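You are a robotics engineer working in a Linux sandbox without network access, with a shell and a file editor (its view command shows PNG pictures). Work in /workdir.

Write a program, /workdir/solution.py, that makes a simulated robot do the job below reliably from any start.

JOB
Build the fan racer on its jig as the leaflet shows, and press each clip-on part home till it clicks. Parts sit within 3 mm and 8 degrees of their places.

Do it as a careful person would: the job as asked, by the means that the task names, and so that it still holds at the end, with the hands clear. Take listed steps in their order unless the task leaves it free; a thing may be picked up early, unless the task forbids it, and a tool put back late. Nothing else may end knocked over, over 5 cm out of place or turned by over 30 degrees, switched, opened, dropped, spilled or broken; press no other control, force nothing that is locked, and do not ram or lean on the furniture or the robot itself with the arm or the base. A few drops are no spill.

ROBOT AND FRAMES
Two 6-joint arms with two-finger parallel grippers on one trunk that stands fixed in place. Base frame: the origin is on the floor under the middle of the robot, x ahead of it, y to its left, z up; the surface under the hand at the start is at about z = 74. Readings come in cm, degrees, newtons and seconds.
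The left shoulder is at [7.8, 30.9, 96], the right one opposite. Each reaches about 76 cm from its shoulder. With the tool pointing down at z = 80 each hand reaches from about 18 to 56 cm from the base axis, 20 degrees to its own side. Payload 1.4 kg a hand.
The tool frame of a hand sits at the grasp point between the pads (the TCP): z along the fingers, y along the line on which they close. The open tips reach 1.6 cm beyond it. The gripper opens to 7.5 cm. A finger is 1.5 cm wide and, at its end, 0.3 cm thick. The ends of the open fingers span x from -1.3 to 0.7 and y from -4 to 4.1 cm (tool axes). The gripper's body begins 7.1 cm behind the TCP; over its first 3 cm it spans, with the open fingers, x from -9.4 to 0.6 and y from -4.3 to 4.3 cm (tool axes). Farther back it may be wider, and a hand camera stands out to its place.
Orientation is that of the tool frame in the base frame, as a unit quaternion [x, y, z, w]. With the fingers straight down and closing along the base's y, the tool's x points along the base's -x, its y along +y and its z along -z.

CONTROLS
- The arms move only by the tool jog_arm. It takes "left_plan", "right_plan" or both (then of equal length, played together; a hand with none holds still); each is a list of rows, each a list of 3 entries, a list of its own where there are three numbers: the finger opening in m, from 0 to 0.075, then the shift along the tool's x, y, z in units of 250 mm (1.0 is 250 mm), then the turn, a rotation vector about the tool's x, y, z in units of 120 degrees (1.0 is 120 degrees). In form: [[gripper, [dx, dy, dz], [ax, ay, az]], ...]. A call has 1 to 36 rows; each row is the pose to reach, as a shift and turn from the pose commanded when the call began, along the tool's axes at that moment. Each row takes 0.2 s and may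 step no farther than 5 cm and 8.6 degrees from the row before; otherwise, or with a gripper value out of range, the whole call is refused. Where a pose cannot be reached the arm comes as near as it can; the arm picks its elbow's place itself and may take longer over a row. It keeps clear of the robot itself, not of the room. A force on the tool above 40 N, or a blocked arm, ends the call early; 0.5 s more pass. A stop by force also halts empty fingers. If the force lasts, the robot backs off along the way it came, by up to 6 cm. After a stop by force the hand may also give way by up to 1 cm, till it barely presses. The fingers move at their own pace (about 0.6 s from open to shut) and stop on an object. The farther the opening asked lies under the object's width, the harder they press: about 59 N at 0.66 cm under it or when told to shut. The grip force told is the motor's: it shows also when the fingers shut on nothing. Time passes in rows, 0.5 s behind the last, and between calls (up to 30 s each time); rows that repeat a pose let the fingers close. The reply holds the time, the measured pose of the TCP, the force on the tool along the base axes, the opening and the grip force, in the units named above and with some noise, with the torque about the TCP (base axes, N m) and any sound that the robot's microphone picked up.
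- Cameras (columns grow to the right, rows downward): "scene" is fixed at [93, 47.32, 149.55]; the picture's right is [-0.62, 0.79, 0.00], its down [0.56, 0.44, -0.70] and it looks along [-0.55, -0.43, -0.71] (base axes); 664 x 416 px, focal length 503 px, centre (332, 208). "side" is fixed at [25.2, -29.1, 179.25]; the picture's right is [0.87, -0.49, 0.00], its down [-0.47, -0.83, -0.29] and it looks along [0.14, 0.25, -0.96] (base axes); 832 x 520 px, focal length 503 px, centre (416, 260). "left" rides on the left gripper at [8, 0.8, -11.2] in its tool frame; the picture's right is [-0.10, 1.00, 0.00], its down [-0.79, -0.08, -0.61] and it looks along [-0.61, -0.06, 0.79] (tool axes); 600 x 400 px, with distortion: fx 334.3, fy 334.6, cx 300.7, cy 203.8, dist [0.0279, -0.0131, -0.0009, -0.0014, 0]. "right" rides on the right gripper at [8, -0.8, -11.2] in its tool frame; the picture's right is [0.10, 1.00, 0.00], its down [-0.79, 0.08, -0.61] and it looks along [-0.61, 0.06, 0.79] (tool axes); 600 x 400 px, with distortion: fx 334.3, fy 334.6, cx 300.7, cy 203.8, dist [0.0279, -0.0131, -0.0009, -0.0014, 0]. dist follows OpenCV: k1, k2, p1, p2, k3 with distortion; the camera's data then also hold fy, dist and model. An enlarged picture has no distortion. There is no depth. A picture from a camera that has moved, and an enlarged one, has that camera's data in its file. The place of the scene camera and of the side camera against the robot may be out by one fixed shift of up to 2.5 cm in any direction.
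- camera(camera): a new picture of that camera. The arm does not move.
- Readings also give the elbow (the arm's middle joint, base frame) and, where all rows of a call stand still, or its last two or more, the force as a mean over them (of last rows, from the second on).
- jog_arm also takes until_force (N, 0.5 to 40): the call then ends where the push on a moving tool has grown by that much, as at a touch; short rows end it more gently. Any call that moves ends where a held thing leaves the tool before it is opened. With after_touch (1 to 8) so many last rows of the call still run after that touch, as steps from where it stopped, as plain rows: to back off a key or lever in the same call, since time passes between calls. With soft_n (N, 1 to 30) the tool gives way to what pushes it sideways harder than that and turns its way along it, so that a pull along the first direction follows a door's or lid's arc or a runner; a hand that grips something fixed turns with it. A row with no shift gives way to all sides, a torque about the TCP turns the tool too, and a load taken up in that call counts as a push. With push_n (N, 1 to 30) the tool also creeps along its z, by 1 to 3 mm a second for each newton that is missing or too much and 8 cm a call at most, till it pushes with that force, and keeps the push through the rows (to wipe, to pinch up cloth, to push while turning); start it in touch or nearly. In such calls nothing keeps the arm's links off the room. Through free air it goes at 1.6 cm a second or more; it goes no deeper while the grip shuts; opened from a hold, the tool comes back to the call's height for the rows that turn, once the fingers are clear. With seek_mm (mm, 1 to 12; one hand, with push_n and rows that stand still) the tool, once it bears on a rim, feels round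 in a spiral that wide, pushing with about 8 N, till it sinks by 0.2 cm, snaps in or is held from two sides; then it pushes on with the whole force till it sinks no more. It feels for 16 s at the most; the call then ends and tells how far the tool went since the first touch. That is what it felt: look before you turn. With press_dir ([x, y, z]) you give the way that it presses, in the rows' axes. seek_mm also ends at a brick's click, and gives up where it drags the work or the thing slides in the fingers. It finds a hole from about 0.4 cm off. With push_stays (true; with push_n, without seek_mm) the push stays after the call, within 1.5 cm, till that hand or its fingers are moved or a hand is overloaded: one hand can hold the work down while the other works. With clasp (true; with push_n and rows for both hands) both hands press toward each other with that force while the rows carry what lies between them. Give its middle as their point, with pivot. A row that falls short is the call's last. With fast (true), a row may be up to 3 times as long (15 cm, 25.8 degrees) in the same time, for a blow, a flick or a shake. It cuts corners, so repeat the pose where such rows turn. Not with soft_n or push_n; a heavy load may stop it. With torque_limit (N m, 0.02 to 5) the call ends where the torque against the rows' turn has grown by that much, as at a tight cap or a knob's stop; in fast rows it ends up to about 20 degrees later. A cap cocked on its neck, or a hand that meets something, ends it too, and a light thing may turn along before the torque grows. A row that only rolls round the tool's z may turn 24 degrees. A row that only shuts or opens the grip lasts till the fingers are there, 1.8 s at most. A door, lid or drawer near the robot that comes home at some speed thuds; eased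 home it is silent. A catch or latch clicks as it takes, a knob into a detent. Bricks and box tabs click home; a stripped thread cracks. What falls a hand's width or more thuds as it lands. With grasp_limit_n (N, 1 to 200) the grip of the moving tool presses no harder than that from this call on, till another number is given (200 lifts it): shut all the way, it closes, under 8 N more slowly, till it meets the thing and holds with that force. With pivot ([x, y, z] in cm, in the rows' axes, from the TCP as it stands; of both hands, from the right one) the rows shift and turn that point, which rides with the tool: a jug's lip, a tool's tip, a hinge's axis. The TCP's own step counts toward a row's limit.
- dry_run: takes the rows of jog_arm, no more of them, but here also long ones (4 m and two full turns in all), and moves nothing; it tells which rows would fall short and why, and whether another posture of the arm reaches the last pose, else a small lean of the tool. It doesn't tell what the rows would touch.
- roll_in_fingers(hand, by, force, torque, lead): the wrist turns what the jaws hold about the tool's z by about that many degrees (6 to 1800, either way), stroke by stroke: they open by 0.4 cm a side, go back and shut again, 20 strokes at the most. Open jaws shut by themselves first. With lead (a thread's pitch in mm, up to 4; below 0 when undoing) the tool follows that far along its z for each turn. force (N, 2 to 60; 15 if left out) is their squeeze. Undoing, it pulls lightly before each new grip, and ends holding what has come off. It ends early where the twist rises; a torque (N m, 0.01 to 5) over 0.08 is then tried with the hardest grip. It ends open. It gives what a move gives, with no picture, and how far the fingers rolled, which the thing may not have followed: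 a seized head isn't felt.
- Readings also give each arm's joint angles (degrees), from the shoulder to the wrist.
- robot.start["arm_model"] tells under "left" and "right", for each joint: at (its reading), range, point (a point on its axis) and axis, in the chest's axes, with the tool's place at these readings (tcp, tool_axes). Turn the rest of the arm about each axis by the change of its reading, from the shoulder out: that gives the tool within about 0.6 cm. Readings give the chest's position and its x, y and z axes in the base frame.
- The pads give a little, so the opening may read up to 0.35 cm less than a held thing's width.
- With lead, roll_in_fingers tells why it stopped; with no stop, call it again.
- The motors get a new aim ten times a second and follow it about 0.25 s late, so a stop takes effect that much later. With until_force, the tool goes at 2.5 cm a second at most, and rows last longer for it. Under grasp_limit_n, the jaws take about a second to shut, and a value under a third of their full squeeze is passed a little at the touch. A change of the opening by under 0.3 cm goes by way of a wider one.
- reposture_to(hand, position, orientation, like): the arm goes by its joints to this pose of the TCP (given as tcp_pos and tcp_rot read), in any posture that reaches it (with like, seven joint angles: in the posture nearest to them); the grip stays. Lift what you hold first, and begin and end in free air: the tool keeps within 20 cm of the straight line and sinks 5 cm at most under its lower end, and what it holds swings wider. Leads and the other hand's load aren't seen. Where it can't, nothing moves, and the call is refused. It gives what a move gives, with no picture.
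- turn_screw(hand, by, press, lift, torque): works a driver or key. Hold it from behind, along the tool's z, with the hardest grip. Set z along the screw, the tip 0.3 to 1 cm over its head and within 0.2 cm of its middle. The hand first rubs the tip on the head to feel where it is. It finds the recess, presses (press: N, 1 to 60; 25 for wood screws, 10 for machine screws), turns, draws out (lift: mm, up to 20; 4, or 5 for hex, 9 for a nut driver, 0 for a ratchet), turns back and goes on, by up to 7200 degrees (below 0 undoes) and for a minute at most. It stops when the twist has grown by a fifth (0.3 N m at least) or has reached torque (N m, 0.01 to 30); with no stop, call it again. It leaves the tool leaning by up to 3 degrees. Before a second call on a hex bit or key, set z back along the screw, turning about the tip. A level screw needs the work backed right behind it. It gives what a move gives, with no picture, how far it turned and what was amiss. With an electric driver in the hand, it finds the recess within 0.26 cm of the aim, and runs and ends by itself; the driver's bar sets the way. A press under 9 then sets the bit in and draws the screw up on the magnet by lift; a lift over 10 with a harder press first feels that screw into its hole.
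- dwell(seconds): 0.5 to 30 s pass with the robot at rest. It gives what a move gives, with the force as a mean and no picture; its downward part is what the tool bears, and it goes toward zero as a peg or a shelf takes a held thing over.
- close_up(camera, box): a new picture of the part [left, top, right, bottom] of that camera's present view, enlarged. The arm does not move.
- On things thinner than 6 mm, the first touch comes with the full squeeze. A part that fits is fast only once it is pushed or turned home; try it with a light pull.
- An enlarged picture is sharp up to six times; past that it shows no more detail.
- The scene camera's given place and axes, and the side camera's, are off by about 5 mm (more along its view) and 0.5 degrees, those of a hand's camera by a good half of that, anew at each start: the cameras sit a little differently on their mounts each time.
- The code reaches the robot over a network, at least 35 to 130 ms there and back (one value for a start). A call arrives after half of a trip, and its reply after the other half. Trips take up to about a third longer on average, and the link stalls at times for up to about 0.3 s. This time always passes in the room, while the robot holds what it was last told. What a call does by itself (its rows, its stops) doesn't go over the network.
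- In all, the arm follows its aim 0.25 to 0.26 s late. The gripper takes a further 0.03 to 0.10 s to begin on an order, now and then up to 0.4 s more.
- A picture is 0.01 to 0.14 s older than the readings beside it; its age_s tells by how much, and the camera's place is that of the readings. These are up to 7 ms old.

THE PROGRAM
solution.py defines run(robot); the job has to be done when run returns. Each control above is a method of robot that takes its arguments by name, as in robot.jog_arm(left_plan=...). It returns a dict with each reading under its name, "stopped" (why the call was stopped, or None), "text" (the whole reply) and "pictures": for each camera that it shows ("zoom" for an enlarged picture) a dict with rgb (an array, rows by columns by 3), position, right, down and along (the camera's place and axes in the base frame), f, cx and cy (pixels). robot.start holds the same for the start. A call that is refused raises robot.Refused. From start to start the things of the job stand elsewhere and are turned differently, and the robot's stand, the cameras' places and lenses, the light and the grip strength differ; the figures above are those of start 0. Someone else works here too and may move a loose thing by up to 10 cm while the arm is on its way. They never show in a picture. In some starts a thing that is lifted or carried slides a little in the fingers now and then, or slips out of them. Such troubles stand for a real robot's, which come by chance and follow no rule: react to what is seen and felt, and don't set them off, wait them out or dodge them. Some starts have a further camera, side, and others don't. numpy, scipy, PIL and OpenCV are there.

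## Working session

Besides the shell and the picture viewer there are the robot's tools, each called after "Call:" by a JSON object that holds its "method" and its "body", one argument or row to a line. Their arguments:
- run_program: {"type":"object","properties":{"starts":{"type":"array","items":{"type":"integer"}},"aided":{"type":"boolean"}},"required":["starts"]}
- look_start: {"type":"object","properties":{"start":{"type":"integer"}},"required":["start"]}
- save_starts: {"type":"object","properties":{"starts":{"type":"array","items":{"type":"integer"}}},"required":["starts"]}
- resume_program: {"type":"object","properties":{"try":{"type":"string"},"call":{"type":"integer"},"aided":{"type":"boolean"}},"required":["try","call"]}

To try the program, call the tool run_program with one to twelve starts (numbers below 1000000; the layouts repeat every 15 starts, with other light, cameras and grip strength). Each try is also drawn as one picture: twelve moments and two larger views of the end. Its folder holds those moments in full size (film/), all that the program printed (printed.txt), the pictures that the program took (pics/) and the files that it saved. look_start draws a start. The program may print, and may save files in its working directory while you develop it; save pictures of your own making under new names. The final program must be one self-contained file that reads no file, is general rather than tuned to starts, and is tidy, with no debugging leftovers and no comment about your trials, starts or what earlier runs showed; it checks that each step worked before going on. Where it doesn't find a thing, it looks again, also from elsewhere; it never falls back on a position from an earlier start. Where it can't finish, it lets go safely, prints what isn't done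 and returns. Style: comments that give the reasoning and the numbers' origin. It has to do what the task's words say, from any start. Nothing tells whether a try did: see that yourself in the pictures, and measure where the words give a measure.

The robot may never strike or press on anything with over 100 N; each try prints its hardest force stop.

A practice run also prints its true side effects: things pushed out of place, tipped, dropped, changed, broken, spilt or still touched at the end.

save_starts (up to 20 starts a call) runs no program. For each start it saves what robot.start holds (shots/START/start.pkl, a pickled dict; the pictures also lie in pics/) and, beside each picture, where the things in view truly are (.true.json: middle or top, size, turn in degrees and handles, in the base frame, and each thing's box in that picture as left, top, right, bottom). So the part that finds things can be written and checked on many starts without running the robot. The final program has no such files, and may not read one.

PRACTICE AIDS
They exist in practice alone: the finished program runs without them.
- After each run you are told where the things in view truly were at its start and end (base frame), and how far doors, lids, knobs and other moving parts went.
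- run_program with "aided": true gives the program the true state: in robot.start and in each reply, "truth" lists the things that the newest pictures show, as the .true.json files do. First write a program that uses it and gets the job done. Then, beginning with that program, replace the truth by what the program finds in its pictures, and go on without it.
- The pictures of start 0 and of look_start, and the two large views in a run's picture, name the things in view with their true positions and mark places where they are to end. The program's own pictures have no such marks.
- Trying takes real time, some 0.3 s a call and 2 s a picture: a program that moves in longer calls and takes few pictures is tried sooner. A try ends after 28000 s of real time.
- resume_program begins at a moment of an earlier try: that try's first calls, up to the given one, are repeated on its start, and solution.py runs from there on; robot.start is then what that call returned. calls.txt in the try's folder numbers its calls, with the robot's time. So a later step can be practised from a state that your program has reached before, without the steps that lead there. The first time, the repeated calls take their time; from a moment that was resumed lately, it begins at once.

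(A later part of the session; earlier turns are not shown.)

```bash
cd /workdir; cat src/h_job.py
```

```text
# ---------------------------------------------------------------------------------------------
# The hands' work on one part: taking it, carrying it, and setting it down or in.
# ---------------------------------------------------------------------------------------------
GIVE = 0.027        # cm that the readings run ahead of the tool for each newton that it bears


class Hands(Bench):
    def __init__(self, robot):
        super().__init__(robot)
        self.grasp = self.first_hold = self.width = None
        self.jostled = False

    def one(self, kind):
        return next(part for part in self.parts if part.kind == kind)

    @property
    def clips_due(self):
        return sum(part.step is not None and KINDS[part.kind].clips for part in self.parts)

    def lying(self, part, cm, degrees):
        """The belief that a part lies about where it was seen; if that is flat, it has the height of what is under it."""
        T = part.node.T
        lowest = apply(T, part.shape.hull)[:, 2].min()
        level = min((MAT_Z, TABLE_Z), key=lambda z: abs(z - lowest))
        side = np.abs(T[2, :3]).argmax()
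        if abs(T[2, side]) < 0.9985 or abs(lowest - level) > 0.25:
            return Node(T, spread=spread_of(degrees, cm))
        T = pose(aligning(T[:3, side] * np.sign(T[2, side]), EZ) @ T[:3, :3], T[:3, 3])
        T[2, 3] += level - apply(T, part.shape.hull)[:, 2].min()
        return Node(T, spread=spread_of((0.4, 0.4, degrees), (cm, cm, 0.025)))

    def opening_round(self, part, tool, width, least):
        """An opening that puts the fingers about half way between a part and whatever is beside it."""
        spares = np.arange(0.1, 2.05, 0.1)
        clear = self.space(part).clearance(gripper_points(np.array([tool] * len(spares)), width + 2 * spares, 0)[0], 1)
        room = spares[np.logical_and.accumulate(clear > min(clear[0], 0) - 0.05)].max()
        return min(width + 2 * max(0.55 * room + 0.05, least), WIDEST)

    def take(self, route):
        """Grips a part as the route has it, measuring it twice on the way there and once more in the fingers."""
        cost, arm, self.grasp = route.start
        part, width, kind, planned = route.part, route.grasps.width[self.grasp], route.kind, route.part.node.T
        tool = inv(planned) @ route.first_stance
        stance = lambda back: kind.rolled_as(part.node.T, planned) @ tool @ shift(*back * BACK)
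        arm.opening = self.opening_round(part, stance(0), width, route.spare)
        self.log(f" take {arm.side} cost {cost:.1f} w {width:.2f}/{arm.opening:.1f} weak {route.grasps.weakness[self.grasp]:.1f} tilt {deg(np.arccos(-(planned @ tool)[2, 2])):.0f}", end="")  #D
        self.travel(arm, stance(6.5))
        part.sure = False
        for back, cm, degrees in ((2.5, 0.25, 4), (0, 0.12, 2)):
            support = self.measure(part, self.lying(part, cm, degrees))
            cm, degrees = kind.off(part.node.T, planned)
            self.log(f" [{support:.2f} {cm:.2f} {degrees:.0f}]", end="")  #D
            if support < 0.17:
                route.grasps.blame(self.grasp)
            if support < 0.17 or cm > 0.7 or degrees > 12:
                raise Trouble(f"the {part.kind} doesn't lie as it did")
            self.check(arm.move(stance(back), 2.5 if back else 1.0))
        arm.settle(stance(0), stance(0)[:3, :3] @ BACK, 0.12)
        off = apart(arm.tool, stance(0))[0]
        if off > 0.5:
            route.grasps.blame(self.grasp)
            raise Trouble(f"the fingers don't get to the {part.kind}")
        arm.push(np.zeros(3), arm.tool[:3, 3], 1)       # else the joints creep on while the fingers shut
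        # Gently at first, so that a part that slips out isn't shot away; 0.8 cm under its width gives the full squeeze.
        for newtons in (10, 200):
            self.check(arm.grip(width - 0.8 - kind.tabs, grasp_limit_n=newtons))
            self.log(f" g{arm.width}/{arm.reply[arm.side + '_grasp_force']:.0f}", end="")  #D
        self.log(f" off {off:.2f}", end="")  #D
        short = width - 0.12 - arm.width        # the pads give by 0.12 cm
        if not -0.1 - route.spare < short < 0.4 + kind.tabs:
            route.grasps.blame(self.grasp)
            raise Trouble(f"the fingers didn't shut on the {part.kind} as they should")
        arm.flex.unsettle(0.1)
        shoved = 0.12 + 0.4 * abs(short)
        beliefs = [Node(part.node.T, spread=spread_of(2.5, (shoved, shoved, 0.05)))]
        if route.askew is not None:
            beliefs = [Node(T, spread=spread_of(8, (0.3, 0.3, 0.12))) for T in (part.node.T, part.node.T @ route.askew)]
        support, part.node = max(((self.measure(part, belief), part.node) for belief in beliefs), key=lambda pair: pair[0])
        # From here on the part's frame is that of the look-alike which was gripped.
        part.node = Node(kind.rolled_as(part.node.T, planned) @ route.facing)
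        self.held, self.width, self.jostled = part, arm.width, False
        self.hold = self.first_hold = inv(arm.tool @ arm.eye) @ part.node.T
        self.log(f" sup {support:.2f} in hand", self.show(gap(route.grasps.tool[self.grasp], inv(arm.eye @ self.hold))), self.shots)  #D

    def stance(self, goal):
        """The tool's pose that puts the held part at a goal."""
        return goal @ inv(self.arm.eye @ self.hold)

    def shifted_to(self, goal):
        """The same, but with the tool's axes kept: in a stretched arm the least turn costs the joints a long way."""
        return moved(self.arm.tool, goal[:3, 3] - (self.arm.tool @ self.arm.eye @ self.hold)[:3, 3])

    def felt(self, goal):
        """Where the arm's readings put the held part, in the frame of a goal."""
        return (inv(goal) @ self.arm.tool @ self.arm.eye @ self.hold)[:3, 3]

    def look_held(self):
        """Finds the hand's place and the part's in the hand. Returns whether the part has slid in the fingers.

        One camera tells distance poorly, so along its line of sight the part is believed to be as it was gripped,
        when the ground told its height. If it slides, it does so downward, and turns about the line between the pads.
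        A turn alone is easily seen where there is none, so it is believed only once the part has met something."""
        arm, part, view = self.arm, self.held, self.hand_view()
        views, start, fits = [view, self.closer(view, part.centre, part.shape.radius + 1.0)], view.eye.T, []
        sight, down, across = unit(self.first_hold[:3, 3]), start[2, :3], arm.eye[1, :3]
        steady = spread_of(1.0, (0.07, 0.07, 0.03), aligning(EZ, sight))
        sliding = spread_of(2.0, 0.12) + spread_of(0, (0, 0, 0.5), aligning(EZ, down)) + spread_of((0, 0, 12), 0, aligning(EZ, across))
        part.weight = 1.0
        for spread, reaches in ((steady, (0.3, 0.15, 0.08, 0.06)), (sliding, (1.0, 0.6, 0.3, 0.15, 0.08, 0.06))):
            view.eye.T, part.node = start, Node(start @ self.hold, 100, 100)
            fit = Fit(views, self.things, reaches, Tie(view.eye, part.node, self.first_hold, spread))
            hold = KINDS[part.kind].rolled_as(inv(view.eye.T) @ part.node.T, self.first_hold)
            fits.append((fit.support(part)[0], hold, view.eye.T, view.eye.spread, fit))
            cm, degrees = apart(hold, self.first_hold)
            if fits[0][0] > 0.4 and cm < 0.13 and degrees < 2.5:
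                break
        aside = norm(np.cross(apply(hold, part.shape.middle) - apply(self.first_hold, part.shape.middle), sight))
        slid = fits[-1][0] > fits[0][0] + 0.03 and (aside > 0.16 or (cm > 0.2 or degrees > 3) and (self.jostled or fits[0][0] < 0.25))
        if len(fits) > 1 and not slid and (cm > 0.2 or degrees > 3): self.log(f" (noslid {fits[0][0]:.2f}>{fits[1][0]:.2f} {cm:.2f} {degrees:.0f})", end="")  #D
        support, self.hold, view.eye.T, view.eye.spread, fit = fits[-1 if slid else 0]
        part.node, part.weight = Node(view.eye.T @ self.hold), 0
        self.watch(fit, views)  #D
        arm.flex.learn(view.slopes, view.eye)
        self.log(f" h{support:.2f}", end="")  #D
        if slid:
            self.log(f" SLID {fits[0][0]:.2f}", self.show(gap(inv(arm.eye @ self.hold), inv(arm.eye @ self.first_hold))), self.shots)  #D
            self.first_hold = self.hold
        if support < 0.12:
            raise Trouble(f"the {part.kind} isn't in the fingers as it was")
        return slid

    def let_go(self):
        """Opens the fingers as far as there is room, and draws them back."""
        arm, part, tool = self.arm, self.held, self.arm.tool
        opening = self.opening_round(part, tool, arm.width + 0.12, Route.PUTTING_SPARE)
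        part.node, part.sure, self.held = Node(tool @ arm.eye @ self.hold), False, None
        arm.grip(opening)
        self.log(f" open +{(opening - self.width) / 2:.2f} jump %.2f,%.2f,%.2f" % tuple((inv(tool) @ arm.tool)[:3, 3]), end="")  #D
        self.check(arm.move(tool @ shift(*4.5 * BACK), 1.0))

    def set_down(self, goal):
        part = self.held
        self.arm.move(self.stance(moved(goal, -0.1 * EZ)), 1.0)
        self.let_go()
        part.node = Node(goal)
        support = self.measure(part, self.lying(part, 0.2, 4))
        cm, degrees = KINDS[part.kind].off(part.node.T, goal)
        self.log(f" set down at {apply(inv(self.mat), goal[:3, 3]).round()} tilt {deg(np.arccos(min(goal[2, 2], 1))):.0f} sup {support:.2f}", self.show(gap(part.node.T, goal)), self.shots)  #D
        part.sure = support > 0.33 and cm < 0.4 and degrees < 6 and goal[2, 2] > 0.999

    def line_up(self, goal, snaps):
        """Brings the held part to a pose (a function, since what it is to meet is measured anew at each look),
        till it is seen within a millimetre of it. It is turned only higher up, and not at all once it has snapped in."""
        arm = self.arm
        self.check(arm.move(self.stance(goal() @ shift(0, 0, 0.4))))
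        self.look_held()
        for _ in range(4):
            if apart(self.stance(goal()), arm.tool)[1] > 0.8:
                self.check(arm.move(self.stance(goal() @ shift(0, 0, 0.5))))
            tool = self.shifted_to(goal())
            self.check(arm.move(tool))
            if self.robot.snaps == snaps:
                arm.settle(tool, goal()[:3, 2], 0.06, (arm.eye @ self.hold)[:3, 3])
            if self.robot.snaps > snaps:
                return
            self.look_held()
            self.log(" (%.2f,%.2f)" % tuple(self.felt(goal())[:2]), end="")  #D
            if norm(self.felt(goal())[:2]) < 0.09:
                return

    def press(self, goal, snaps):
        """Bears on the held part ever harder, till it clicks or is low enough to be let go; or till it shows that it
        stands on something, or slides away. The clips take at 5 N or less, and more only pops those beside them."""
        arm, kind, force = self.arm, KINDS[self.held.kind], 0
        for harder in (3, 6, 10, None):
            height = self.felt(goal)[2] + GIVE * force
            self.log(f" F{force}:%.2f,%.2f,{height:.2f}" % tuple(self.felt(goal)[:2]), end="")  #D
            clicked = self.robot.clicks > self.clips_due or self.robot.snaps > snaps and height < kind.lead - 0.25
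            home = kind.clips and clicked or (kind.drop or not kind.clips) and height < 0.2 + kind.drop
            on_pegs = -0.2 < height < kind.lead - 0.4 and norm(self.felt(goal)[:2]) < 0.3
            stuck = force >= 6 and height > (kind.lead - 0.3 if kind.clips else 0)
            if home or stuck or height < -0.4 or harder is None or arm.reply["stopped"]:
                break
            force = harder
            arm.push(-force * goal[:3, 2], apply(goal, (0, 0, 0.4)))
        if home and kind.snug:
            force = 4
            arm.push(kind.snug * goal[:3, 0] - force * goal[:3, 2], apply(goal, (0, 0, 0.4)))
            self.log(" snug %.2f,%.2f,%.2f" % tuple(self.felt(goal)), end="")  #D
        if force or arm.reply["stopped"]:
            arm.push(np.zeros(3), goal[:3, 3])
            arm.flex.unsettle(0.1)
        return home or kind.clips and (self.robot.snaps > snaps and height < kind.lead - 0.25 or on_pegs)

    def insert(self, goal):
        """Feels the held part into its seat and lets go of it there. A peg finds its hole from about 1.5 mm off;
        after each miss the next try aims at the place that is then the likeliest.

        A clip that takes while it is held tears at what it sits on. So one that may be let go early is, and is
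        pressed home afterwards."""
        arm, part, kind = self.arm, self.held, KINDS[self.held.kind]
        spots = np.mgrid[-10:11, -10:11].reshape(2, -1).T * 0.05
        catch = lambda aim, blur: 1 / (1 + np.exp((norm(spots - aim, axis=-1) - 0.15) / blur))
        odds, aim = (1 + (norm(spots, axis=1) / 0.28) ** 2) ** -3.0, np.zeros(2)
        for _ in range(6):
            self.log(f"  in {aim}", end="")  #D
            snaps = self.robot.snaps
            self.line_up(lambda: goal() @ shift(*aim, kind.lead + 0.25), snaps)
            if self.robot.snaps == snaps:
                arm.move(self.shifted_to(goal() @ shift(*aim, kind.clips * kind.drop or -0.1)), 0.5)
            tried, self.jostled = self.felt(goal())[:2], True
            home = self.press(goal(), snaps)
            self.log(" HOME" if home else " miss", self.shots)  #D
            if home:
                self.let_go()
                part.node, part.clipped = Node(goal()), kind.clips and self.robot.snaps > snaps
                return True
            odds *= (1 - 0.7 * catch(aim, 0.03)) * (1 - 0.6 * catch(tried, 0.03))
            aim = spots[(catch(spots[:, None], 0.05) @ odds).argmax()]
            self.check(arm.move(self.shifted_to(goal() @ shift(*self.felt(goal())[:2], kind.lead + 0.6)), 0.7))
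        self.check(arm.move(self.stance(goal() @ shift(0, 0, 4))))
        return False

    def plan_touch(self, part, arms, dislike=lambda tools: 0):
        """The best way to rest the shut fingertips on the top of a part that sits on the car: an arm, its tool's
        pose and the point touched; None if there is no way. Only leans that an arm can take there are weighed."""
        T, space, options = part.node.T, self.space(part), []
        top = apply(T, (0, 0, part.shape.hull[:, 2].max() + 0.5))
        top[2] = max(top[2], space.height(top) + 0.5)
        trials = shift(*top) @ PRODDING_LINES[PRODDING_LINES[:, :3, 2] @ T[:3, 2] < -0.3] @ shift(0, 0, -TIP)
        for arm in arms:
            axes = trials[np.isfinite(stance_costs(arm, space, trials, 0, 0, 0 * EZ)), :3, :3]
            tools, points, costs = touches(part.shape, T[:3, :3].T @ axes)
            tools, points = T @ tools, apply(T, points)
            bare = np.flatnonzero(space.height(points) < points[:, 2])
            tools, points, costs = (a[bare[np.argsort(costs[bare])[:15000]]] for a in (tools, points, costs))
            costs += stance_costs(arm, space, tools, 0, 0, 3 * T[:3, 2]) + dislike(tools) + (arm is not self.arm)
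            if np.isfinite(costs).any():
                options.append((costs.min(), arm, tools[costs.argmin()], points[costs.argmin()]))
        plan = min(options, key=lambda option: option[0], default=None)
        if plan: self.log(f" touch {part.kind} {plan[1].side} {plan[0]:.1f} at", apply(inv(T), plan[3]).round(1), "z", (plan[2][:3, 2] @ self.car[:3, :3]).round(1), end="")  #D
        return plan and plan[1:]

    def touch(self, tool, back):
        """Brings the shut fingertips from 3 cm back to a pose in which they rest on something."""
        for stand_off in (1.0, 0.5):
            self.look()
            self.check(self.arm.move(moved(tool, stand_off * back)))
        self.arm.settle(moved(tool, 0.5 * back), back, 0.1)
        self.check(self.arm.move(moved(tool, -0.1 * back), 0.4))
        self.log(" %.2f,%.2f,%.2f" % tuple((self.arm.tool[:3, 3] - tool[:3, 3]) @ self.car[:3, :3]), end="")  #D

    @contextmanager
    def steadying(self, part, stance):
        """A push on the propeller would tip the pylon off its pegs. So while one hand works on it, at about
        some stance, the other one bears down on the clamp, leaning in from the car's front."""
        worker, held, plan = self.arm, self.held, None
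        helper = next(arm for arm in self.arms if arm is not worker)
        if part.kind == "propeller":
            self.hands = [Thing(hand_model(worker.width), stance, 0)]
            plan = self.plan_touch(self.one("clamp"), [helper], lambda tools: 6 * np.abs(tools[:, :3, 2] @ self.car[:3, 0] - 0.6))
        try:
            if plan:
                self.arm, self.held, helper.opening = helper, None, 0.0
                try:
                    self.swing(helper, moved(plan[1], 3 * EZ), self.space())
                    self.touch(plan[1], EZ)
                    for force in (5, 11):
                        if apart(helper.tool, plan[1])[0] < 0.7:        # else it has slid off
                            helper.push(-force * EZ, plan[2])
                        self.log(" %.2f,%.2f,%.2f" % tuple((helper.tool[:3, 3] - plan[1][:3, 3]) @ self.car[:3, :3]), end="")  #D
                    self.log(" holds", helper.force, self.shots)  #D
                finally:
                    self.arm, self.held = worker, held
            self.hands = [Thing(hand_model(0), helper.tool, 0)] * bool(plan)
            yield
        finally:
            self.hands = []
            if plan:
                helper.note(max(worker.reply, helper.reply, key=lambda reply: reply["time"]))
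                self.log(" helper %.2f,%.2f,%.2f" % tuple((helper.tool[:3, 3] - plan[1][:3, 3]) @ self.car[:3, :3]), helper.force, end="")  #D
                helper.push(np.zeros(3), plan[2])
                helper.move(moved(helper.tool, 3 * EZ), 1.0)

    def prod(self, part, forces):
        """Presses a part that sits in its seat home with the shut fingertips. A clip takes only if the part itself is pressed."""
        plan, seat, snaps = self.plan_touch(part, self.arms), part.node.T, self.robot.snaps
        if not plan:
            self.log(" no way to prod", part.kind)  #D
            return
        arm, tool, point = plan
        arm.opening = 0.0
        self.travel(arm, moved(tool, 3 * seat[:3, 2]))
        with self.steadying(part, tool):
            self.touch(tool, seat[:3, 2])
            for force in forces:
                if self.robot.clicks >= self.clips_due or arm.reply["stopped"] or apart(arm.tool, tool)[0] > 0.7:
                    break
                arm.push(force * unit(apply(seat, -3 * EZ) - point), point)
                self.log(f" F{force}:%.2f,%.2f,%.2f" % tuple((arm.tool[:3, 3] - tool[:3, 3]) @ self.car[:3, :3]), end="")  #D
            arm.push(np.zeros(3), point)
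            self.check(arm.move(moved(arm.tool, 3 * seat[:3, 2]), 1.0))
        part.clipped |= self.robot.snaps > snaps
        self.log("", self.shots)  #D

    def recover(self):
        """Gets the hand clear after a step has gone wrong. A part that has left the fingers lies about under them;
        one that has clicked is let go where it is."""
        arm, part = self.arm, self.held
        if part and arm.width < arm.opening + min(0.3, self.width / 2):
            self.held, part.sure = None, False
            part.node = Node(arm.tool @ arm.eye @ self.hold)
            part.node = Node(moved(part.node.T, (MAT_Z + 1 - part.centre[2]) * EZ))
        elif part and self.robot.clicks > self.clips_due:
            self.held, part.sure = None, False
        if self.held:
            arm.move(moved(arm.tool, 2 * (self.car[:3, 0] if part.kind == "propeller" else EZ)))
        else:
            if arm.width > arm.opening + 0.2:       # the fingers press on something
                arm.grip(arm.width + 1.0)
            arm.move(arm.tool @ shift(*4 * BACK * (arm.tool[2, 3] < MAT_Z + 10)), 1.0)
```

```bash
cd /workdir; cat src/i_run.py; cat src/b_parts.py
```

```text
# ---------------------------------------------------------------------------------------------
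# The job
# ---------------------------------------------------------------------------------------------
class Job(Hands):
    def __init__(self, robot):
        super().__init__(robot)
        self.grasps_of, self.searches = cache(Grasps), 0
        self.taken_by = self.taken_from = self.trouble = None

    def begin(self):
        """A fixed camera tells roughly where the mat is; all else is seen from the hands."""
        pictures = self.robot.start["pictures"]
        fixed = [camera for camera in ("scene", "side") if camera in pictures]
        self.lay_out(max((find_mat(pictures[camera]) for camera in fixed), key=lambda pair: pair[0])[1])
        space = self.space(unknown=apply(self.mat, [(-20, -48, 0), (22, 48, 0)]))
        for arm in self.arms[::-1]:
            self.calibrate(arm, space)
        self.survey(self.mat[:3, 3], 100)
        self.lost.clear()

    def seat(self, step):
        """The propeller goes on the shaft, wherever the motor has come to lie in its tray; all else has its place on the chassis."""
        kind, seat = STEPS[step]
        if kind != "propeller":
            return self.car @ seat
        motor = self.one("motor")
        return motor.node.T @ inv(STEPS[motor.step][1]) @ seat

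    def seat_near(self, part, step):
        """The seat of a step, turned as near to a part as it leaves free."""
        return min(self.seat(step) @ KINDS[part.kind].spins, key=lambda T: apart(T, part.node.T)[1])

    def loose(self, kind):
        """The loose parts of a kind. One that was lost is looked for near its last place, and then all over the table."""
        while self.lost:
            point = self.lost.pop()
            if self.missing():
                self.survey(point, 13)
        if not any(part.kind == kind and part.step is None for part in self.parts) and self.searches < 4:
            self.searches += 1
            self.parts = [part for part in self.parts if part.sure or part.step is not None]     # one may have been taken for another
            self.survey(self.mat[:3, 3], 100)
        found = [part for part in self.parts if part.kind == kind and part.step is None]
        if not found:
            self.shunned.clear()
            raise Trouble(f"no {kind} is to be found")
        return found

    def route(self, part, seat, *without, **options):
        return Route(self.arms, self.space(part, *without), self.mat, part, self.grasps_of(part.kind), seat, **options)

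    def askew(self, route):
        """Where no good grasp fits a part as it lies, one may fit a little askew."""
        part, options = route.part, [(route.start[0] - 12, route)]
        for (axis, degrees), sign in product(((EX, 12), (EY, 12), (EZ, 15), (EX, 24), (EY, 24), (EZ, 30)), BOTH):
            turned = shift(*part.shape.middle) @ turn(axis, sign * degrees) @ shift(*-part.shape.middle)
            other = self.route(part, route.seat, keep_from=route.keep_from, askew=turned)
            options.append((other.start[0] + degrees / 2, other))
        cost, route = min(options, key=lambda option: option[0])
        self.log(" askew", [round(min(o[0], 99)) for o in options])  #D
        if not np.isfinite(cost):
            raise Trouble(f"the {part.kind} can't be gripped where it lies")
        return route

    def put_aside(self, route):
        """The route of a loose part that had better be put aside before the one of this route is taken, if there is one."""
        part, seat = route.part, route.seat
        ends = [part.centre, seat[:3, 3]]
        distance = lambda other: norm(ends - other.centre, axis=1).min() - other.shape.radius
        near = sorted((other for other in self.parts if other is not part and other.step is None and distance(other) < 9), key=distance)
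        free = route.start[0] > 17 and near and self.route(part, seat, *near)
        if not free or not free.start[0] < route.start[0] - 8:
            return None
        other = min(near[:4], key=lambda other: min(self.route(part, seat, other).start[0], 1000) + distance(other) / 10)
        self.log(" aside", other.kind)  #D
        if not other.sure:
            self.inspect(other)
        body = apply(free.first_stance, BULK_POINTS.mean(0) * (1, 1, 0.7))
        return self.route(other, self.car @ next(T for kind, T in STEPS if kind == other.kind), keep_from=[*ends, body])

    def carry(self, step=None):
        """Brings the held part to the seat of a step, or else to a place on the mat; tells whether it is home."""
        arm, part, route = self.arm, self.held, self.taken_by
        for _ in range(5):
            plan = route.goal(arm, self.stance(np.eye(4)), self.grasp, step is not None)
            goal, at_seat = plan or (self.taken_from, False)
            self.travel(arm, self.stance(goal @ shift(0, 0, 4) if at_seat else moved(goal, 3 * EZ)))
            if self.look_held():
                continue
            if not at_seat:
                if route.direct and step is not None:
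                    self.log(" (not direct after all)", end="")  #D
                    route.grasps.blame(self.grasp)
                    part.detours += 1
                self.set_down(goal)
                return False
            spin = inv(route.seat) @ goal
            with self.steadying(part, self.stance(goal)):
                if self.insert(lambda: self.seat(step) @ spin):
                    return True
            route.grasps.blame(self.grasp)
            step = None
        raise Trouble(f"the {part.kind} keeps sliding in the fingers")

    def fetch(self, route, step=None):
        self.take(route)
        self.taken_by, self.taken_from = route, route.part.node.T
        self.check(self.arm.move(moved(self.arm.tool, 4 * EZ)))
        return self.carry(step)

    def empty_hand(self):
        """Sets down what is still held after a mishap; if that fails too, where it was taken from, and unseen."""
        if self.held and not self.guarded(self.carry) and self.held:
            self.travel(self.arm, self.stance(moved(self.taken_from, 3 * EZ)))
            self.look()
            self.set_down(self.taken_from)

    def gauge(self, part, seat):
        """Measures a part that lies in its bay from three sides, as one view doesn't tell a tilt of two degrees."""
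        views, part.node = [], Node(seat)
        for _ in range(3):
            view = self.look_at(part.centre, part.shape.radius, views)
            views.append(self.closer(view, part.centre, part.shape.radius + 0.8))
            views[-1].eye = Node(view.eye.T, 0.05, 0.1)
        part.node, part.weight = Node(seat, spread=spread_of((1, 3, 3), (0.2, 0.12, 0.15), seat[:3, :3])), 1.0
        fit = Fit(views, self.things, (0.5, 0.25, 0.12, 0.06))
        self.watch(fit, views)  #D
        self.log(f" gauge {fit.support(part)[0]:.2f}", self.show(gap(inv(seat) @ part.node.T, np.eye(4))), self.shots)  #D
        part.node, part.weight = Node(part.node.T), 0
        return fit.support(part)[0]

    def accept(self, part, step):
        """Takes a part as done if it is seen in its seat. Pegs and cradles leave it no way to be a little off;
        in a bay, one end may rest on the rim. One that has clicked serves as a landmark from then on."""
        kind, seat = KINDS[part.kind], self.seat_near(part, step)
        cm, degrees = kind.off(part.node.T, seat)
        self.log(f" accept {cm:.2f} {degrees:.1f}", self.show(gap(inv(seat) @ part.node.T, np.eye(4))), self.shots)  #D
        fine = cm < 0.55 and degrees < 10 or part.clipped and self.robot.clicks > self.clips_due
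        if fine and kind.snug:
            seen = self.gauge(part, seat) > 0.2
            heights = apply(inv(seat) @ part.node.T, (2 * EX, -2 * EX))[:, 2]
            fine = seen and heights.max() < 0.16 and np.ptp(heights) < 0.13
        if fine:
            part.step = step
            part.node, part.weight = Node(seat if kind.clips else part.node.T), 0.5 * kind.clips
        return fine

    def mend(self, step):
        """Sees to it that as many clips hold as there are parts with one. The ear doesn't tell which one has popped.
        First come those that never clicked, then what the step's part sits on, then those nearest to it; the
        propeller late, as pressing it takes both hands. All are pressed lightly before any is pressed hard."""
        clipping = [part for part in self.parts if part.step is not None and KINDS[part.kind].clips]
        host, point = KINDS[STEPS[step][0]].host, self.seat(step)[:3, 3]
        clipping.sort(key=lambda part: (part.clipped, part.kind != host, norm(part.node.T[:3, 3] - point) + 6 * (part.kind == "propeller")))
        for part, hard in [(part, False) for part in clipping[:3]] + [(part, part.kind not in ("lamp", "propeller")) for part in clipping]:
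            if self.robot.clicks < self.clips_due:
                self.prod(part, (4, 8, 12) if hard else (3, 6))
        for part in clipping:       # one may have come off its pegs
            if self.robot.clicks < self.clips_due:
                step, part.step, part.weight, part.clipped = part.step, None, 0, False
                self.inspect(part)
                self.accept(part, step)

    def attempt(self, step):
        """One go at a step: it may get the part to its seat, or only nearer to that."""
        kind = STEPS[step][0]
        if kind == "propeller":     # the clamp may have shifted the motor; the looks with the propeller in hand refine this
            motor = self.one("motor")
            if not motor.node.free:
                self.gauge(motor, self.seat(motor.step))
                motor.node, motor.weight = Node(motor.node.T, spread=spread_of(0.5, 0.04)), 1.0
        candidates, seat = self.loose(kind), self.seat(step)
        part = candidates[0]
        if len(candidates) > 1:
            part = min(candidates, key=lambda p: min(self.route(p, seat).start[0], 1000) * (norm(p.centre - seat[:3, 3]) > 2.5))
        if not part.sure:
            self.inspect(part)
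            if self.lost or norm(part.node.T[:3, 3] - seat[:3, 3]) < 0.55 and self.accept(part, step):
                return
        part.clipped = False
        route = self.route(part, seat)
        route = self.put_aside(route) or route
        if route.start[0] > 38:
            route = self.askew(route)
        if self.fetch(route, step if route.part is part else None):
            support = self.measure(part, Node(self.seat_near(part, step), 0.15, 2))
            self.log(f" end {support:.2f}", end="")  #D
            if support > 0.2 or self.robot.clicks > self.clips_due:
                self.accept(part, step)

    def guarded(self, action, *arguments):
        """Tells whether an action went without a mishap; after one, the hand is got clear."""
        try:
            action(*arguments)
            return True
        except (Trouble, self.robot.refused) as trouble:
            self.log(" TROUBLE", trouble, self.shots)  #D
            self.trouble = trouble
        with suppress(self.robot.refused):
            self.recover()
        return False

    @property
    def left(self):
        return [step for step in range(len(STEPS)) if all(part.step != step for part in self.parts)]

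    @property
    def done(self):
        return not self.left and self.robot.clicks >= self.clips_due

    def work(self):
        """Goes at the first step that isn't done, again and again; twelve goes at one step are the most."""
        goes, step = [0] * len(STEPS), 0
        while goes[step] < 12 and not self.done:
            if self.guarded(self.empty_hand) and self.guarded(self.mend, step) and self.left and self.robot.clicks >= self.clips_due:
                step = self.left[0]
                if not goes[step]: self.log(f"STEP {step} {STEPS[step][0]} t={self.arm.reply['time']:.0f} cpu={time.process_time():.0f}")  #D
                self.guarded(self.attempt, step)
            goes[step] += 1

    def leave(self):
        self.empty_hand()
        for arm in self.arms:
            self.park(arm, self.space())


def run(robot):
    job = Job(robot)
    if any(job.guarded(job.begin) for _ in range(3)):
        job.work()
    if not any(job.guarded(job.leave) for _ in range(3)) and job.held:
        job.arm.grip(WIDEST)
    if job.done:
        print("The fan racer is built.")
        return
    print("Not fitted:", ", ".join(STEPS[step][0] for step in job.left) or "nothing")
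    print(f"{job.robot.clicks} of {job.clips_due} fitted clips are home. The last mishap: {job.trouble}")


def across(axis, low, high=None, slack=0.035, dislike=0):
    """A pair of faces to pinch: a frame whose z is the axis across them, their heights in it, how far
    a spot may lie from these to count as a part of them, and what speaks against them."""
    return pose(aligning(unit(axis), EZ)), low, -low if high is None else high, slack, dislike


def turns(axis, count):
    return np.array([turn(axis, 360 * k / count) for k in range(count)])


class Kind:
    """What is to be known about one kind of part.

    pinches: its pairs of faces; alike: the turns that leave it looking the same; lead: how far over its
    seat it first meets the car; axis: the one that it is round about; spins: the turns that its seat leaves
    free; drop: how far over its seat it may be let go; snug: the force along its x that slides it off the
    rim of its bay and against the other wall; host: the part that it sits on; tabs: how much of its
    width a finger may slip past; leans: the ways it may be held as it goes in."""

    def __init__(self, paint, pinches, alike=turns(EZ, 2), lead=0.8, clips=True, axis=None, spins=None, drop=0.0, snug=0,
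                 host=None, tabs=0.0, leans=turns(EZ, 1)):
        self.paint, self.pinches, self.alike, self.lead, self.clips, self.axis = paint, pinches, alike, lead, clips, axis
        self.spins, self.drop, self.snug = alike if spins is None else spins, drop, snug
        self.host, self.tabs, self.leans = host, tabs, leans

    def righted(self, T):
        """A round part's pose, rolled till its z is uppermost."""
        if self.axis is None or self.axis[2]:
            return T
        up = T[2, :3] - self.axis * (T[2, :3] @ self.axis)
        return T @ turn(self.axis, deg(np.arctan2(np.cross(EZ, up) @ self.axis, up[2])))

    def rolled_as(self, T, other):
        """A round part's pose, rolled as it is in another one; the pictures don't tell."""
        return T if self.axis is None else pose(aligning(other[:3, :3] @ self.axis, T[:3, :3] @ self.axis) @ other[:3, :3], T[:3, 3])

    def off(self, A, B):
        """How far the pose A is from the nearest look-alike of B, in cm and degrees."""
        between = (inv(A) @ B @ self.alike)[:, :3, :3]
        cosine = (np.trace(between, axis1=1, axis2=2) - 1) / 2 if self.axis is None else between @ self.axis @ self.axis
        return norm(A[:3, 3] - B[:3, 3]), deg(np.arccos(np.clip(cosine.max(), -1, 1)))

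    def same(self, A, B):
        cm, degrees = self.off(A, B)
        return cm < 0.6 and degrees < 25


AS_IT_IS = turns(EZ, 1)
ROLLED = np.array([yaw @ turn(EY, roll) for yaw in turns(EZ, 2) for roll in (0, -20, 20, -40, 40)])
# Leant by 6 degrees the battery still fits its bay, and the arm reaches 2.5 cm farther.
LEANT = np.array([shift(0, 0.04 * s, 0.14 * abs(s)) @ turn(EX, 6 * s) for s in (0, -1, 1)])
# Disliked are the pinches that leave a finger next to no room at the seat, as between the keeper and a tyre.
KINDS = dict(
    wheels=Kind(BLACK, [across(EX, -WHEEL)], ROLLED, 0.75, clips=False, axis=EY),
    keeper=Kind(BLUE, [across(EX, -1.395), across(EY, -1.4, dislike=3), across(EZ, 0, 1.49)]),
    battery=Kind(PRINT, [across(EX, -2.43, 2.44, dislike=1), across(EY, -1.32), across(EZ, 0, 1.68)], AS_IT_IS, 0.7,
                 clips=False, drop=0.2, snug=-8, leans=LEANT),
    jumper=Kind(RED, [across(EX, -0.7), across(EY, -1.3), across(EZ, 0, 1.97)]),
    strap=Kind(BLACK, [across(EX, -0.8), across(EY, -2.41)]),
    bumper=Kind(ORANGE, [across(EX, -1.2), across(EY, -2.89), across(EZ, 0, 1.25)]),
    lamp=Kind(YELLOW, [across(EX, -0.75, slack=0.05)], turns(EZ, 20), 0.75, axis=EZ, host="bumper"),
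    pylon=Kind(ORANGE, [across(EX, -2.26), across(EY, -2.1), across(EX, -1.8), across(EY, -1.29)], AS_IT_IS),
    motor=Kind(STEEL, [across(EY, -MOTOR_RADIUS), across(EX, -2.48, 1.885, dislike=3)], AS_IT_IS, 1.0,
               clips=False, axis=EX, drop=0.3, snug=3, host="pylon", tabs=0.6),
    clamp=Kind(BLUE, [across(EX, -0.9), across(EY, -2.1)], drop=0.35, host="pylon"),
    propeller=Kind(PINK, [], turns(EZ, 3), 1.0, spins=turns(EZ, 36), host="pylon"),
    fin=Kind(ORANGE, [across(EX, -1.06), across(EY, -0.1), across(EY, -0.8), across(EX, -0.9, 2.38)], AS_IT_IS),
    guard=Kind(BLACK, [across(EX, -0.59)], AS_IT_IS))

# The leaflet's steps in their order: each part with its seat on the chassis. The far lamp goes on before
# the near one, over which the fingers pass, and the fin before the guard, which would be in their way.
STEPS = [("wheels", shift(AXLES[0], 0, 0.6)), ("wheels", shift(AXLES[1], 0, 0.6)),
         ("keeper", shift(AXLES[0], 0, 0)), ("keeper", shift(AXLES[1], 0, 0)),
         ("battery", shift(-4.52, 0, 0)), ("jumper", shift(-0.7, 0, 0)), ("strap", shift(-4.5, 0, 0)),
         ("bumper", shift(-12.4, 0, 0)), ("lamp", shift(-12.4, 1.9, 1.25)), ("lamp", shift(-12.4, -1.9, 1.25)),
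         ("pylon", shift(5.6, 0, 0)), ("motor", shift(5.6, 0, 3.0 + MOTOR_RADIUS)), ("clamp", shift(5.6, 0, 3.23)),
         ("propeller", shift(7.95, 0, 3.0 + MOTOR_RADIUS) @ turn(EY, 90)),
         ("fin", shift(11.85, 0, 0)), ("guard", shift(10, 0, 0))]
```

```bash
cd /workdir; cat src/f_find.py
```

```text
# ---------------------------------------------------------------------------------------------
# Finding the mat, the leaflet and the parts by their colours and outlines.
# ---------------------------------------------------------------------------------------------
def level_grid(xs, ys, z):
    return np.stack(np.meshgrid(xs, ys, [z], indexing="ij"), -1)[:, :, 0]


def find_mat(picture):
    """Roughly where a fixed camera sees the mat: where a rectangle of its size covers most green and least wood."""
    view, places, found = View(picture, Node(camera_pose(picture))), level_grid(np.arange(10, 100, 0.5), np.arange(-75, 75, 0.5), MAT_Z), []
    for cast_ in ((0, 0, 0), (0.1, -0.1, 0), (-0.07, 0.08, 0)):       # plain, warm and cold light
        odds = paint_odds(view.rgb, cast_)
        seen = cv2.remap(odds[..., MAT] - odds[..., WOOD], view.pixels(places).astype(np.float32), None, cv2.INTER_LINEAR)
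        merit = cv2.blur(seen, tuple(int(4 * half) for half in MAT_HALF[::-1]), borderType=cv2.BORDER_CONSTANT)
        found.append((merit.max(), shift(*places.reshape(-1, 3)[merit.argmax()])))
    return max(found, key=lambda pair: pair[0])


class Clues:
    """What each spot of a view says for (up to 1) or against (down to -1) a part of each paint being there,
    rather than the mat, the table or the chassis. Hidden spots and those of known parts say nothing."""
    CELL = 2

    def __init__(self, view, fixed, known=()):
        self.view, grid = view, view.grid(self.CELL)
        self.rays = view.rays(grid.reshape(-1, 2))
        behind = cast(view.eye.T[:3, 3], self.rays, view.solids(fixed))[2].reshape(grid.shape[:2])
        like = paint_likes(view.colours(grid), view.tint)
        like[..., ROOM] = (like[..., [ROOM, STEEL, WHITE, BLACK]] * (1, 0.6, 1, 0.25)).max(-1)     # the floor is grey, the robot black
        behind[behind < 0] = ROOM
        ground = np.zeros(behind.shape, np.float32)
        for paint in np.unique(behind):     # the model's edges may be a spot off
            ground = np.maximum(ground, like[..., paint] * cv2.dilate((behind == paint).astype(np.uint8), np.ones((3, 3))))
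        other = 0.2 * like.max(-1)
        says = (like - (ground + 0.4 * other)[..., None]) / (like + (ground + other)[..., None])
        says[..., CHROME] = 0       # it mirrors the mat
        self.says, self.open = np.moveaxis(says, -1, 0)[:HIDDEN].astype(np.float16), np.ones(behind.shape, bool)
        border = np.pad(np.zeros(np.subtract(behind.shape, 2), bool), 1, constant_values=True)
        self.hush(border | (behind == HIDDEN))
        for thing in known:
            self.cover(thing)

    def hush(self, spots):
        spots = cv2.dilate(spots.astype(np.uint8), np.ones((3, 3))) > 0
        self.says[:, spots], self.open[spots] = 0, False

    def cover(self, thing):
        self.hush((cast(self.view.eye.T[:3, 3], self.rays, [(thing.shape, thing.node.T)])[1] == 0).reshape(self.open.shape))

    def spots(self, points):
        """The rows and columns of some points; the border takes all that lie outside."""
        at = np.clip(self.view.pixels(points) / self.CELL, 0, np.array(self.open.shape[::-1]) - 1).astype(int)
        return at[..., 1], at[..., 0]

    def worth(self, point, radius):
        """How well it shows what lies round a point."""
        distance = norm(self.view.eye.T[:3, 3] - point)
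        return self.open[self.spots(point + radius * ALL_ROUND * (1, 1, 0.5))].mean() ** 2 * min(self.view.f / distance / 14, 1)

    def judge(self, shape, point, blur):
        """A function that tells for some poses near a point how many square cm speak for the shape and how many it covers."""
        middles, paints, areas = shape.skin
        view, used, (height, width) = self.view, np.unique(paints), self.open.shape
        sigma = blur * view.f / norm(view.eye.T[:3, 3] - point) / self.CELL
        maps = np.array([cv2.GaussianBlur(self.says[p].astype(np.float32), (0, 0), sigma) for p in used])
        maps[:, [0, -1]] = maps[:, :, [0, -1]] = 0
        layer, maps = (np.searchsorted(used, paints) * height * width).astype(np.int32), maps.ravel()
        lens = np.array([[view.f, 0, view.centre[0]], [0, view.f, view.centre[1]], [0, 0, self.CELL]]) @ inv(view.eye.T)[:3]
        points = np.c_[middles, np.ones(len(middles))].T.astype(np.float32)

        def rate(poses):
            u, v, depth = ((lens @ poses).astype(np.float32).reshape(-1, 4) @ points).reshape(len(poses), 3, -1).swapaxes(0, 1)
            spot = layer + np.clip(v / depth, 0, height - 1).astype(np.int32) * width + np.clip(u / depth, 0, width - 1).astype(np.int32)
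            to_eye = unit(((view.eye.T[:3, 3] - poses[:, :3, 3])[:, None] @ poses[:, :3, :3])[:, 0] - shape.middle)
            near = np.exp(30 * (to_eye @ ALL_ROUND.T - 1)).astype(np.float32)
            shown = near / near.sum(1, keepdims=True) @ areas
            return (shown * maps[spot]).sum(1), shown.sum(1)
        return rate


def mean_say(clues, points, paint):
    """What the views that see them say on the whole about a paint at some points."""
    total, count = 0, 0.3
    for clue in clues:
        spots = clue.spots(points)
        weight = clue.open[spots] * np.minimum(35 / norm(points - clue.view.eye.T[:3, 3], axis=-1), 1) ** 2
        total, count = total + weight * clue.says[paint][spots], count + weight
    return total / count


def find_leaflet(clues, mat):
    """The leaflet's pose, from where its white lower margin ends on the table; None if that isn't seen."""
    xs, ys = np.arange(15, 36, 0.25), np.arange(-48, 48, 0.25)
    white = mean_say(clues, apply(mat, level_grid(xs, ys, TABLE_Z - MAT_Z)), WHITE).astype(np.float32)
    found = []
    for yaw in np.arange(-16, 16.1, 0.5):
        x, y, _ = np.moveaxis(apply(turn(EZ, -yaw), level_grid(np.arange(-36, 37) / 4, np.arange(-100, 101) / 4, 0)), -1, 0)
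        inside, around = (x > 0) & (x < 2) & (np.abs(y) < 21), (x > -1.5) & (x < 2) & (np.abs(y) < 24)
        merit = cv2.filter2D(white, -1, (inside / inside.sum() - (around ^ inside) / (around ^ inside).sum()).astype(np.float32),
                             borderType=cv2.BORDER_CONSTANT)
        row, column = np.unravel_index(merit.argmax(), merit.shape)
        found.append((merit.max(), mat @ shift(xs[row], ys[column], TABLE_Z - MAT_Z) @ turn(EZ, yaw)))
    merit, T = max(found, key=lambda pair: pair[0])
    return T if merit > 0.6 else None


def patches(clues, places, paint):
    """The patches of a paint among a grid of places, largest first, each as its points."""
    heat = cv2.blur(mean_say(clues, places, paint).astype(np.float32), (2, 2))
    count, labels = cv2.connectedComponents(cv2.dilate((heat > 0.12).astype(np.uint8), np.ones((3, 3))))
    found = [places[(labels == k) & (heat > 0.12)] for k in range(1, count)]
    return sorted(found, key=len, reverse=True)[:8]


def best_clues(clues, point, radius, count):
    """The few views that show a place best, from directions that differ."""
    worths, chosen = np.array([clue.worth(point, radius) for clue in clues]), []
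    directions = unit([clue.view.eye.T[:3, 3] - point for clue in clues])
    least = 0.2 * worths.max()
    while len(chosen) < count and worths.max() > least:
        best = worths.argmax()
        chosen.append(clues[best])
        worths *= 1 - 0.5 * np.exp(12 * (directions @ directions[best] - 1))
        worths[best] = 0
    return chosen


def is_gone(clues, thing):
    """Whether two views that have a good sight of a thing's place show the bare ground there, and none shows the thing."""
    centre = apply(thing.node.T, thing.shape.middle)
    says = [np.divide(*clue.judge(thing.shape, centre, 0.25)(thing.node.T[None]))[0]
            for clue in clues if clue.worth(centre, thing.shape.radius) > 0.35]
    return len(says) > 1 and max(says) < -0.3


CUBE = np.array([pose(R) for R in Rotation.create_group("O").as_matrix()])
FAINT = -0.12       # the least share that is worth a closer look: the ground blurs into a thin part


class Search:
    """Tries a shape in many poses on a patch, and breeds those that the clues speak for."""

    def __init__(self, kind, clues, patch, ground, rng):
        self.kind, self.ground, self.rng = KINDS[kind], ground, rng
        self.shape = shape = SHAPES[kind]
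        self.point, count = patch.mean(0), 900
        self.clues = best_clues(clues, self.point, min(shape.radius, 3), 4)
        self.merit, self.share, self.poses = -np.inf, -1, []
        if not self.clues:
            return
        # Most parts stand upright or lean a little; some lie on another side.
        poses = np.where(rng.random((count, 1, 1)) < 0.6, np.eye(4), rng.choice(CUBE, count))
        poses = self.turned(poses, rng.normal(0, 0.35, (count, 3)) * (rng.random((count, 1)) < 0.4))
        poses = self.turned(poses, rng.uniform(-np.pi, np.pi, (count, 1)) * EZ)
        middles, paints, _ = shape.skin
        anchors = (rng.choice(middles[paints == self.kind.paint], count) - shape.middle) * rng.random((count, 1)) ** 0.5 + shape.middle
        poses[:, :3, 3] = rng.choice(patch, count) - (poses[:, :3, :3] @ anchors[..., None])[..., 0]
        poses = self.rested(poses)
        for blur, kept, step, rounds in ((0.4, 30, 1.0, 3), (0.25, 12, 0.45, 4), (0.15, 5, 0.2, 5)):
            self.judges = [clue.judge(shape, self.point, blur) for clue in self.clues]
            poses = self.distinct(poses, self.rate(poses)[0], kept)
            for _ in range(rounds):
                poses = self.bred(poses, step)
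        merits, areas = self.rate(poses)
        self.poses, self.merit, self.share = poses[np.argsort(-merits)], merits.max(), merits.max() / areas[merits.argmax()]

    def rate(self, poses):
        """The clues' mean verdict, less a little for lying askew and for floating or sinking, and all for being off the table."""
        merit, area = np.mean([judge(poses) for judge in self.judges], 0)
        askew = np.minimum(np.arccos(np.clip(np.abs(poses[:, 2, :3]).max(1), 0, 1)) / 0.15, 1) + (poses[:, 2, 2] < 0.7)
        off = self.ground.height(poses[:, :3, :3] @ self.shape.middle + poses[:, :3, 3]) < TABLE_Z - 1
        return merit - area * (0.015 * askew + 0.06 * np.minimum(np.abs(self.heights(poses)), 2) + off), area

    def heights(self, poses):
        points = np.vstack([self.shape.skin[0][::3], self.shape.hull[::len(self.shape.hull) // 50 + 1]])
        return self.ground.clearance(points @ poses[:, :3, :3].swapaxes(1, 2) + poses[:, None, :3, 3], 0)

    def rested(self, poses, which=1):
        poses[:, 2, 3] -= self.heights(poses) * which
        return poses

    def turned(self, poses, vectors):
        """Each pose turned about the shape's middle."""
        new = poses.copy()
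        new[:, :3, :3] = Rotation.from_rotvec(vectors).as_matrix() @ poses[:, :3, :3]
        new[:, :3, 3] += (poses[:, :3, :3] - new[:, :3, :3]) @ self.shape.middle
        return new

    def distinct(self, poses, merits, count):
        poses, kept = poses[np.argsort(-merits)], []
        while len(poses) and len(kept) < count:
            kept.append(poses[0])
            poses = poses[norm((poses - poses[0])[:, :3], axis=(1, 2)) > 0.6]
        return np.array(kept)

    def bred(self, poses, step, brood=14):
        young, rng = np.repeat(poses, brood, 0), self.rng
        size = step * rng.uniform(0.3, 1.3, (len(young), 1))
        size[::brood] = 0
        young = self.turned(young, rng.normal(0, 0.3, (len(young), 3)) * size * np.where(rng.random(size.shape) < 0.5, 1, EZ))
        young[:, :3, 3] += rng.normal(0, 0.5, (len(young), 3)) * size
        young = self.rested(young, (rng.random(len(young)) < 0.75) & (size[:, 0] > 0))
        return young[self.rate(young)[0].reshape(-1, brood).argmax(1) + brood * np.arange(len(poses))]

    def rivals(self):
        """The best pose, and those others that the colours can hardly tell from it: it may be the other way round."""
        best, about = self.poses[0], shift(*self.shape.middle)
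        turned = np.vstack([self.poses, self.rested(best @ about @ CUBE @ inv(about))])
        for step in (0.3, 0.2):
            turned = self.bred(turned, step, 8)
        merits, areas = self.rate(turned)
        kept = []
        for k in np.argsort(-merits):
            if merits[k] > merits.max() - 0.13 * areas[k] and not any(self.kind.same(turned[k], T) for T in kept):
                kept.append(turned[k])
        return [self.kind.righted(T) for T in kept[:8]]


class Verdict:
    """The pose of a part that some close views bear out best, the share of its edges that they show there
    (support), and by how much it beats the next best way that the part might lie (margin)."""

    def __init__(self, search, views, others):
        self.search, self.views, self.others = search, views, others
        tried = [self.fitted(T) for T in search.rivals()]
        for _ in range(3):      # the colours may leave a leaning part some ten degrees off, too far for the edges to pull it in
            best = self.ranked(tried)[0]
            if best.support < 0.35:
                tried += [self.fitted(T) for T in search.turned(np.array([best.T] * 6), search.rng.normal(0, 0.15, (6, 3)))]
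                about = shift(*search.shape.middle)
                tried.append(self.fitted(self.ranked(tried)[0].T @ about @ turn(EZ, 180) @ inv(about)))
        best, *rest = self.ranked(tried)
        self.T, self.support = search.kind.righted(best.T), best.support
        self.margin = min((best.score - other.score for other in rest if not search.kind.same(other.T, best.T)), default=1)

    def fitted(self, T):
        thing = Thing(self.search.shape, Node(T, 0.3, 8))
        support, _, weight = Fit(self.views, self.others + [thing], (0.35, 0.18, 0.08)).support(thing)
        merit, area = self.search.rate(thing.node.T[None])
        return SimpleNamespace(T=thing.node.T, support=support, weight=weight, merit=merit[0], area=area[0])

    def ranked(self, tried):
        """Edges that are found speak for a pose and missing ones against it (some 15 % are found by chance);
        its colours count too, and so does standing upright."""
        weight, area = (max(np.mean([getattr(t, name) for t in tried]), 1e-6) for name in ("weight", "area"))
        for t in tried:
            upright = self.search.kind.righted(t.T)[2, 2] > 0.7
            t.score = (t.support - 0.15) * t.weight / weight + 0.5 * t.merit / area + 0.08 * upright
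        return sorted(tried, key=lambda t: -t.score)


def identify(clues, places, kinds, ground, rng, shunned=()):
    """Finds as many as it can of some parts among a grid of places, as pairs of kind and pose. Parts of one
    colour vie for the patches: the pairing that explains most wins. Shunned are pairs of a kind and a point."""
    kinds, found, least = list(kinds), [], 0.1
    while kinds:
        seen = {paint: patches(clues, places, paint) for paint in {KINDS[kind].paint for kind in kinds}}
        searches = [(kind, Search(kind, clues, patch, ground, rng)) for kind in dict.fromkeys(kinds) for patch in seen[KINDS[kind].paint]]
        taken, waiting = [], set()
        for kind, search in sorted(searches, key=lambda pair: -pair[1].merit):
            if search.share < least or kind not in kinds or kind in waiting:
                continue
            shape, T = search.shape, search.kind.righted(search.poses[0])
            centre = apply(T, shape.middle)
            if any(kind == other and norm(centre - point) < 2.5 for other, point in shunned):
                continue
            if any(norm(centre - point) < 0.7 * (shape.radius + radius) for point, radius in taken):
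                waiting.add(kind)       # it is tried again without what has been explained
                continue
            taken.append((centre, shape.radius))
            found.append((kind, T))
            kinds.remove(kind)
            for clue in clues:
                clue.cover(Thing(shape, T))
        if not taken and least == FAINT:
            break
        least = least if taken else FAINT
    return found
```

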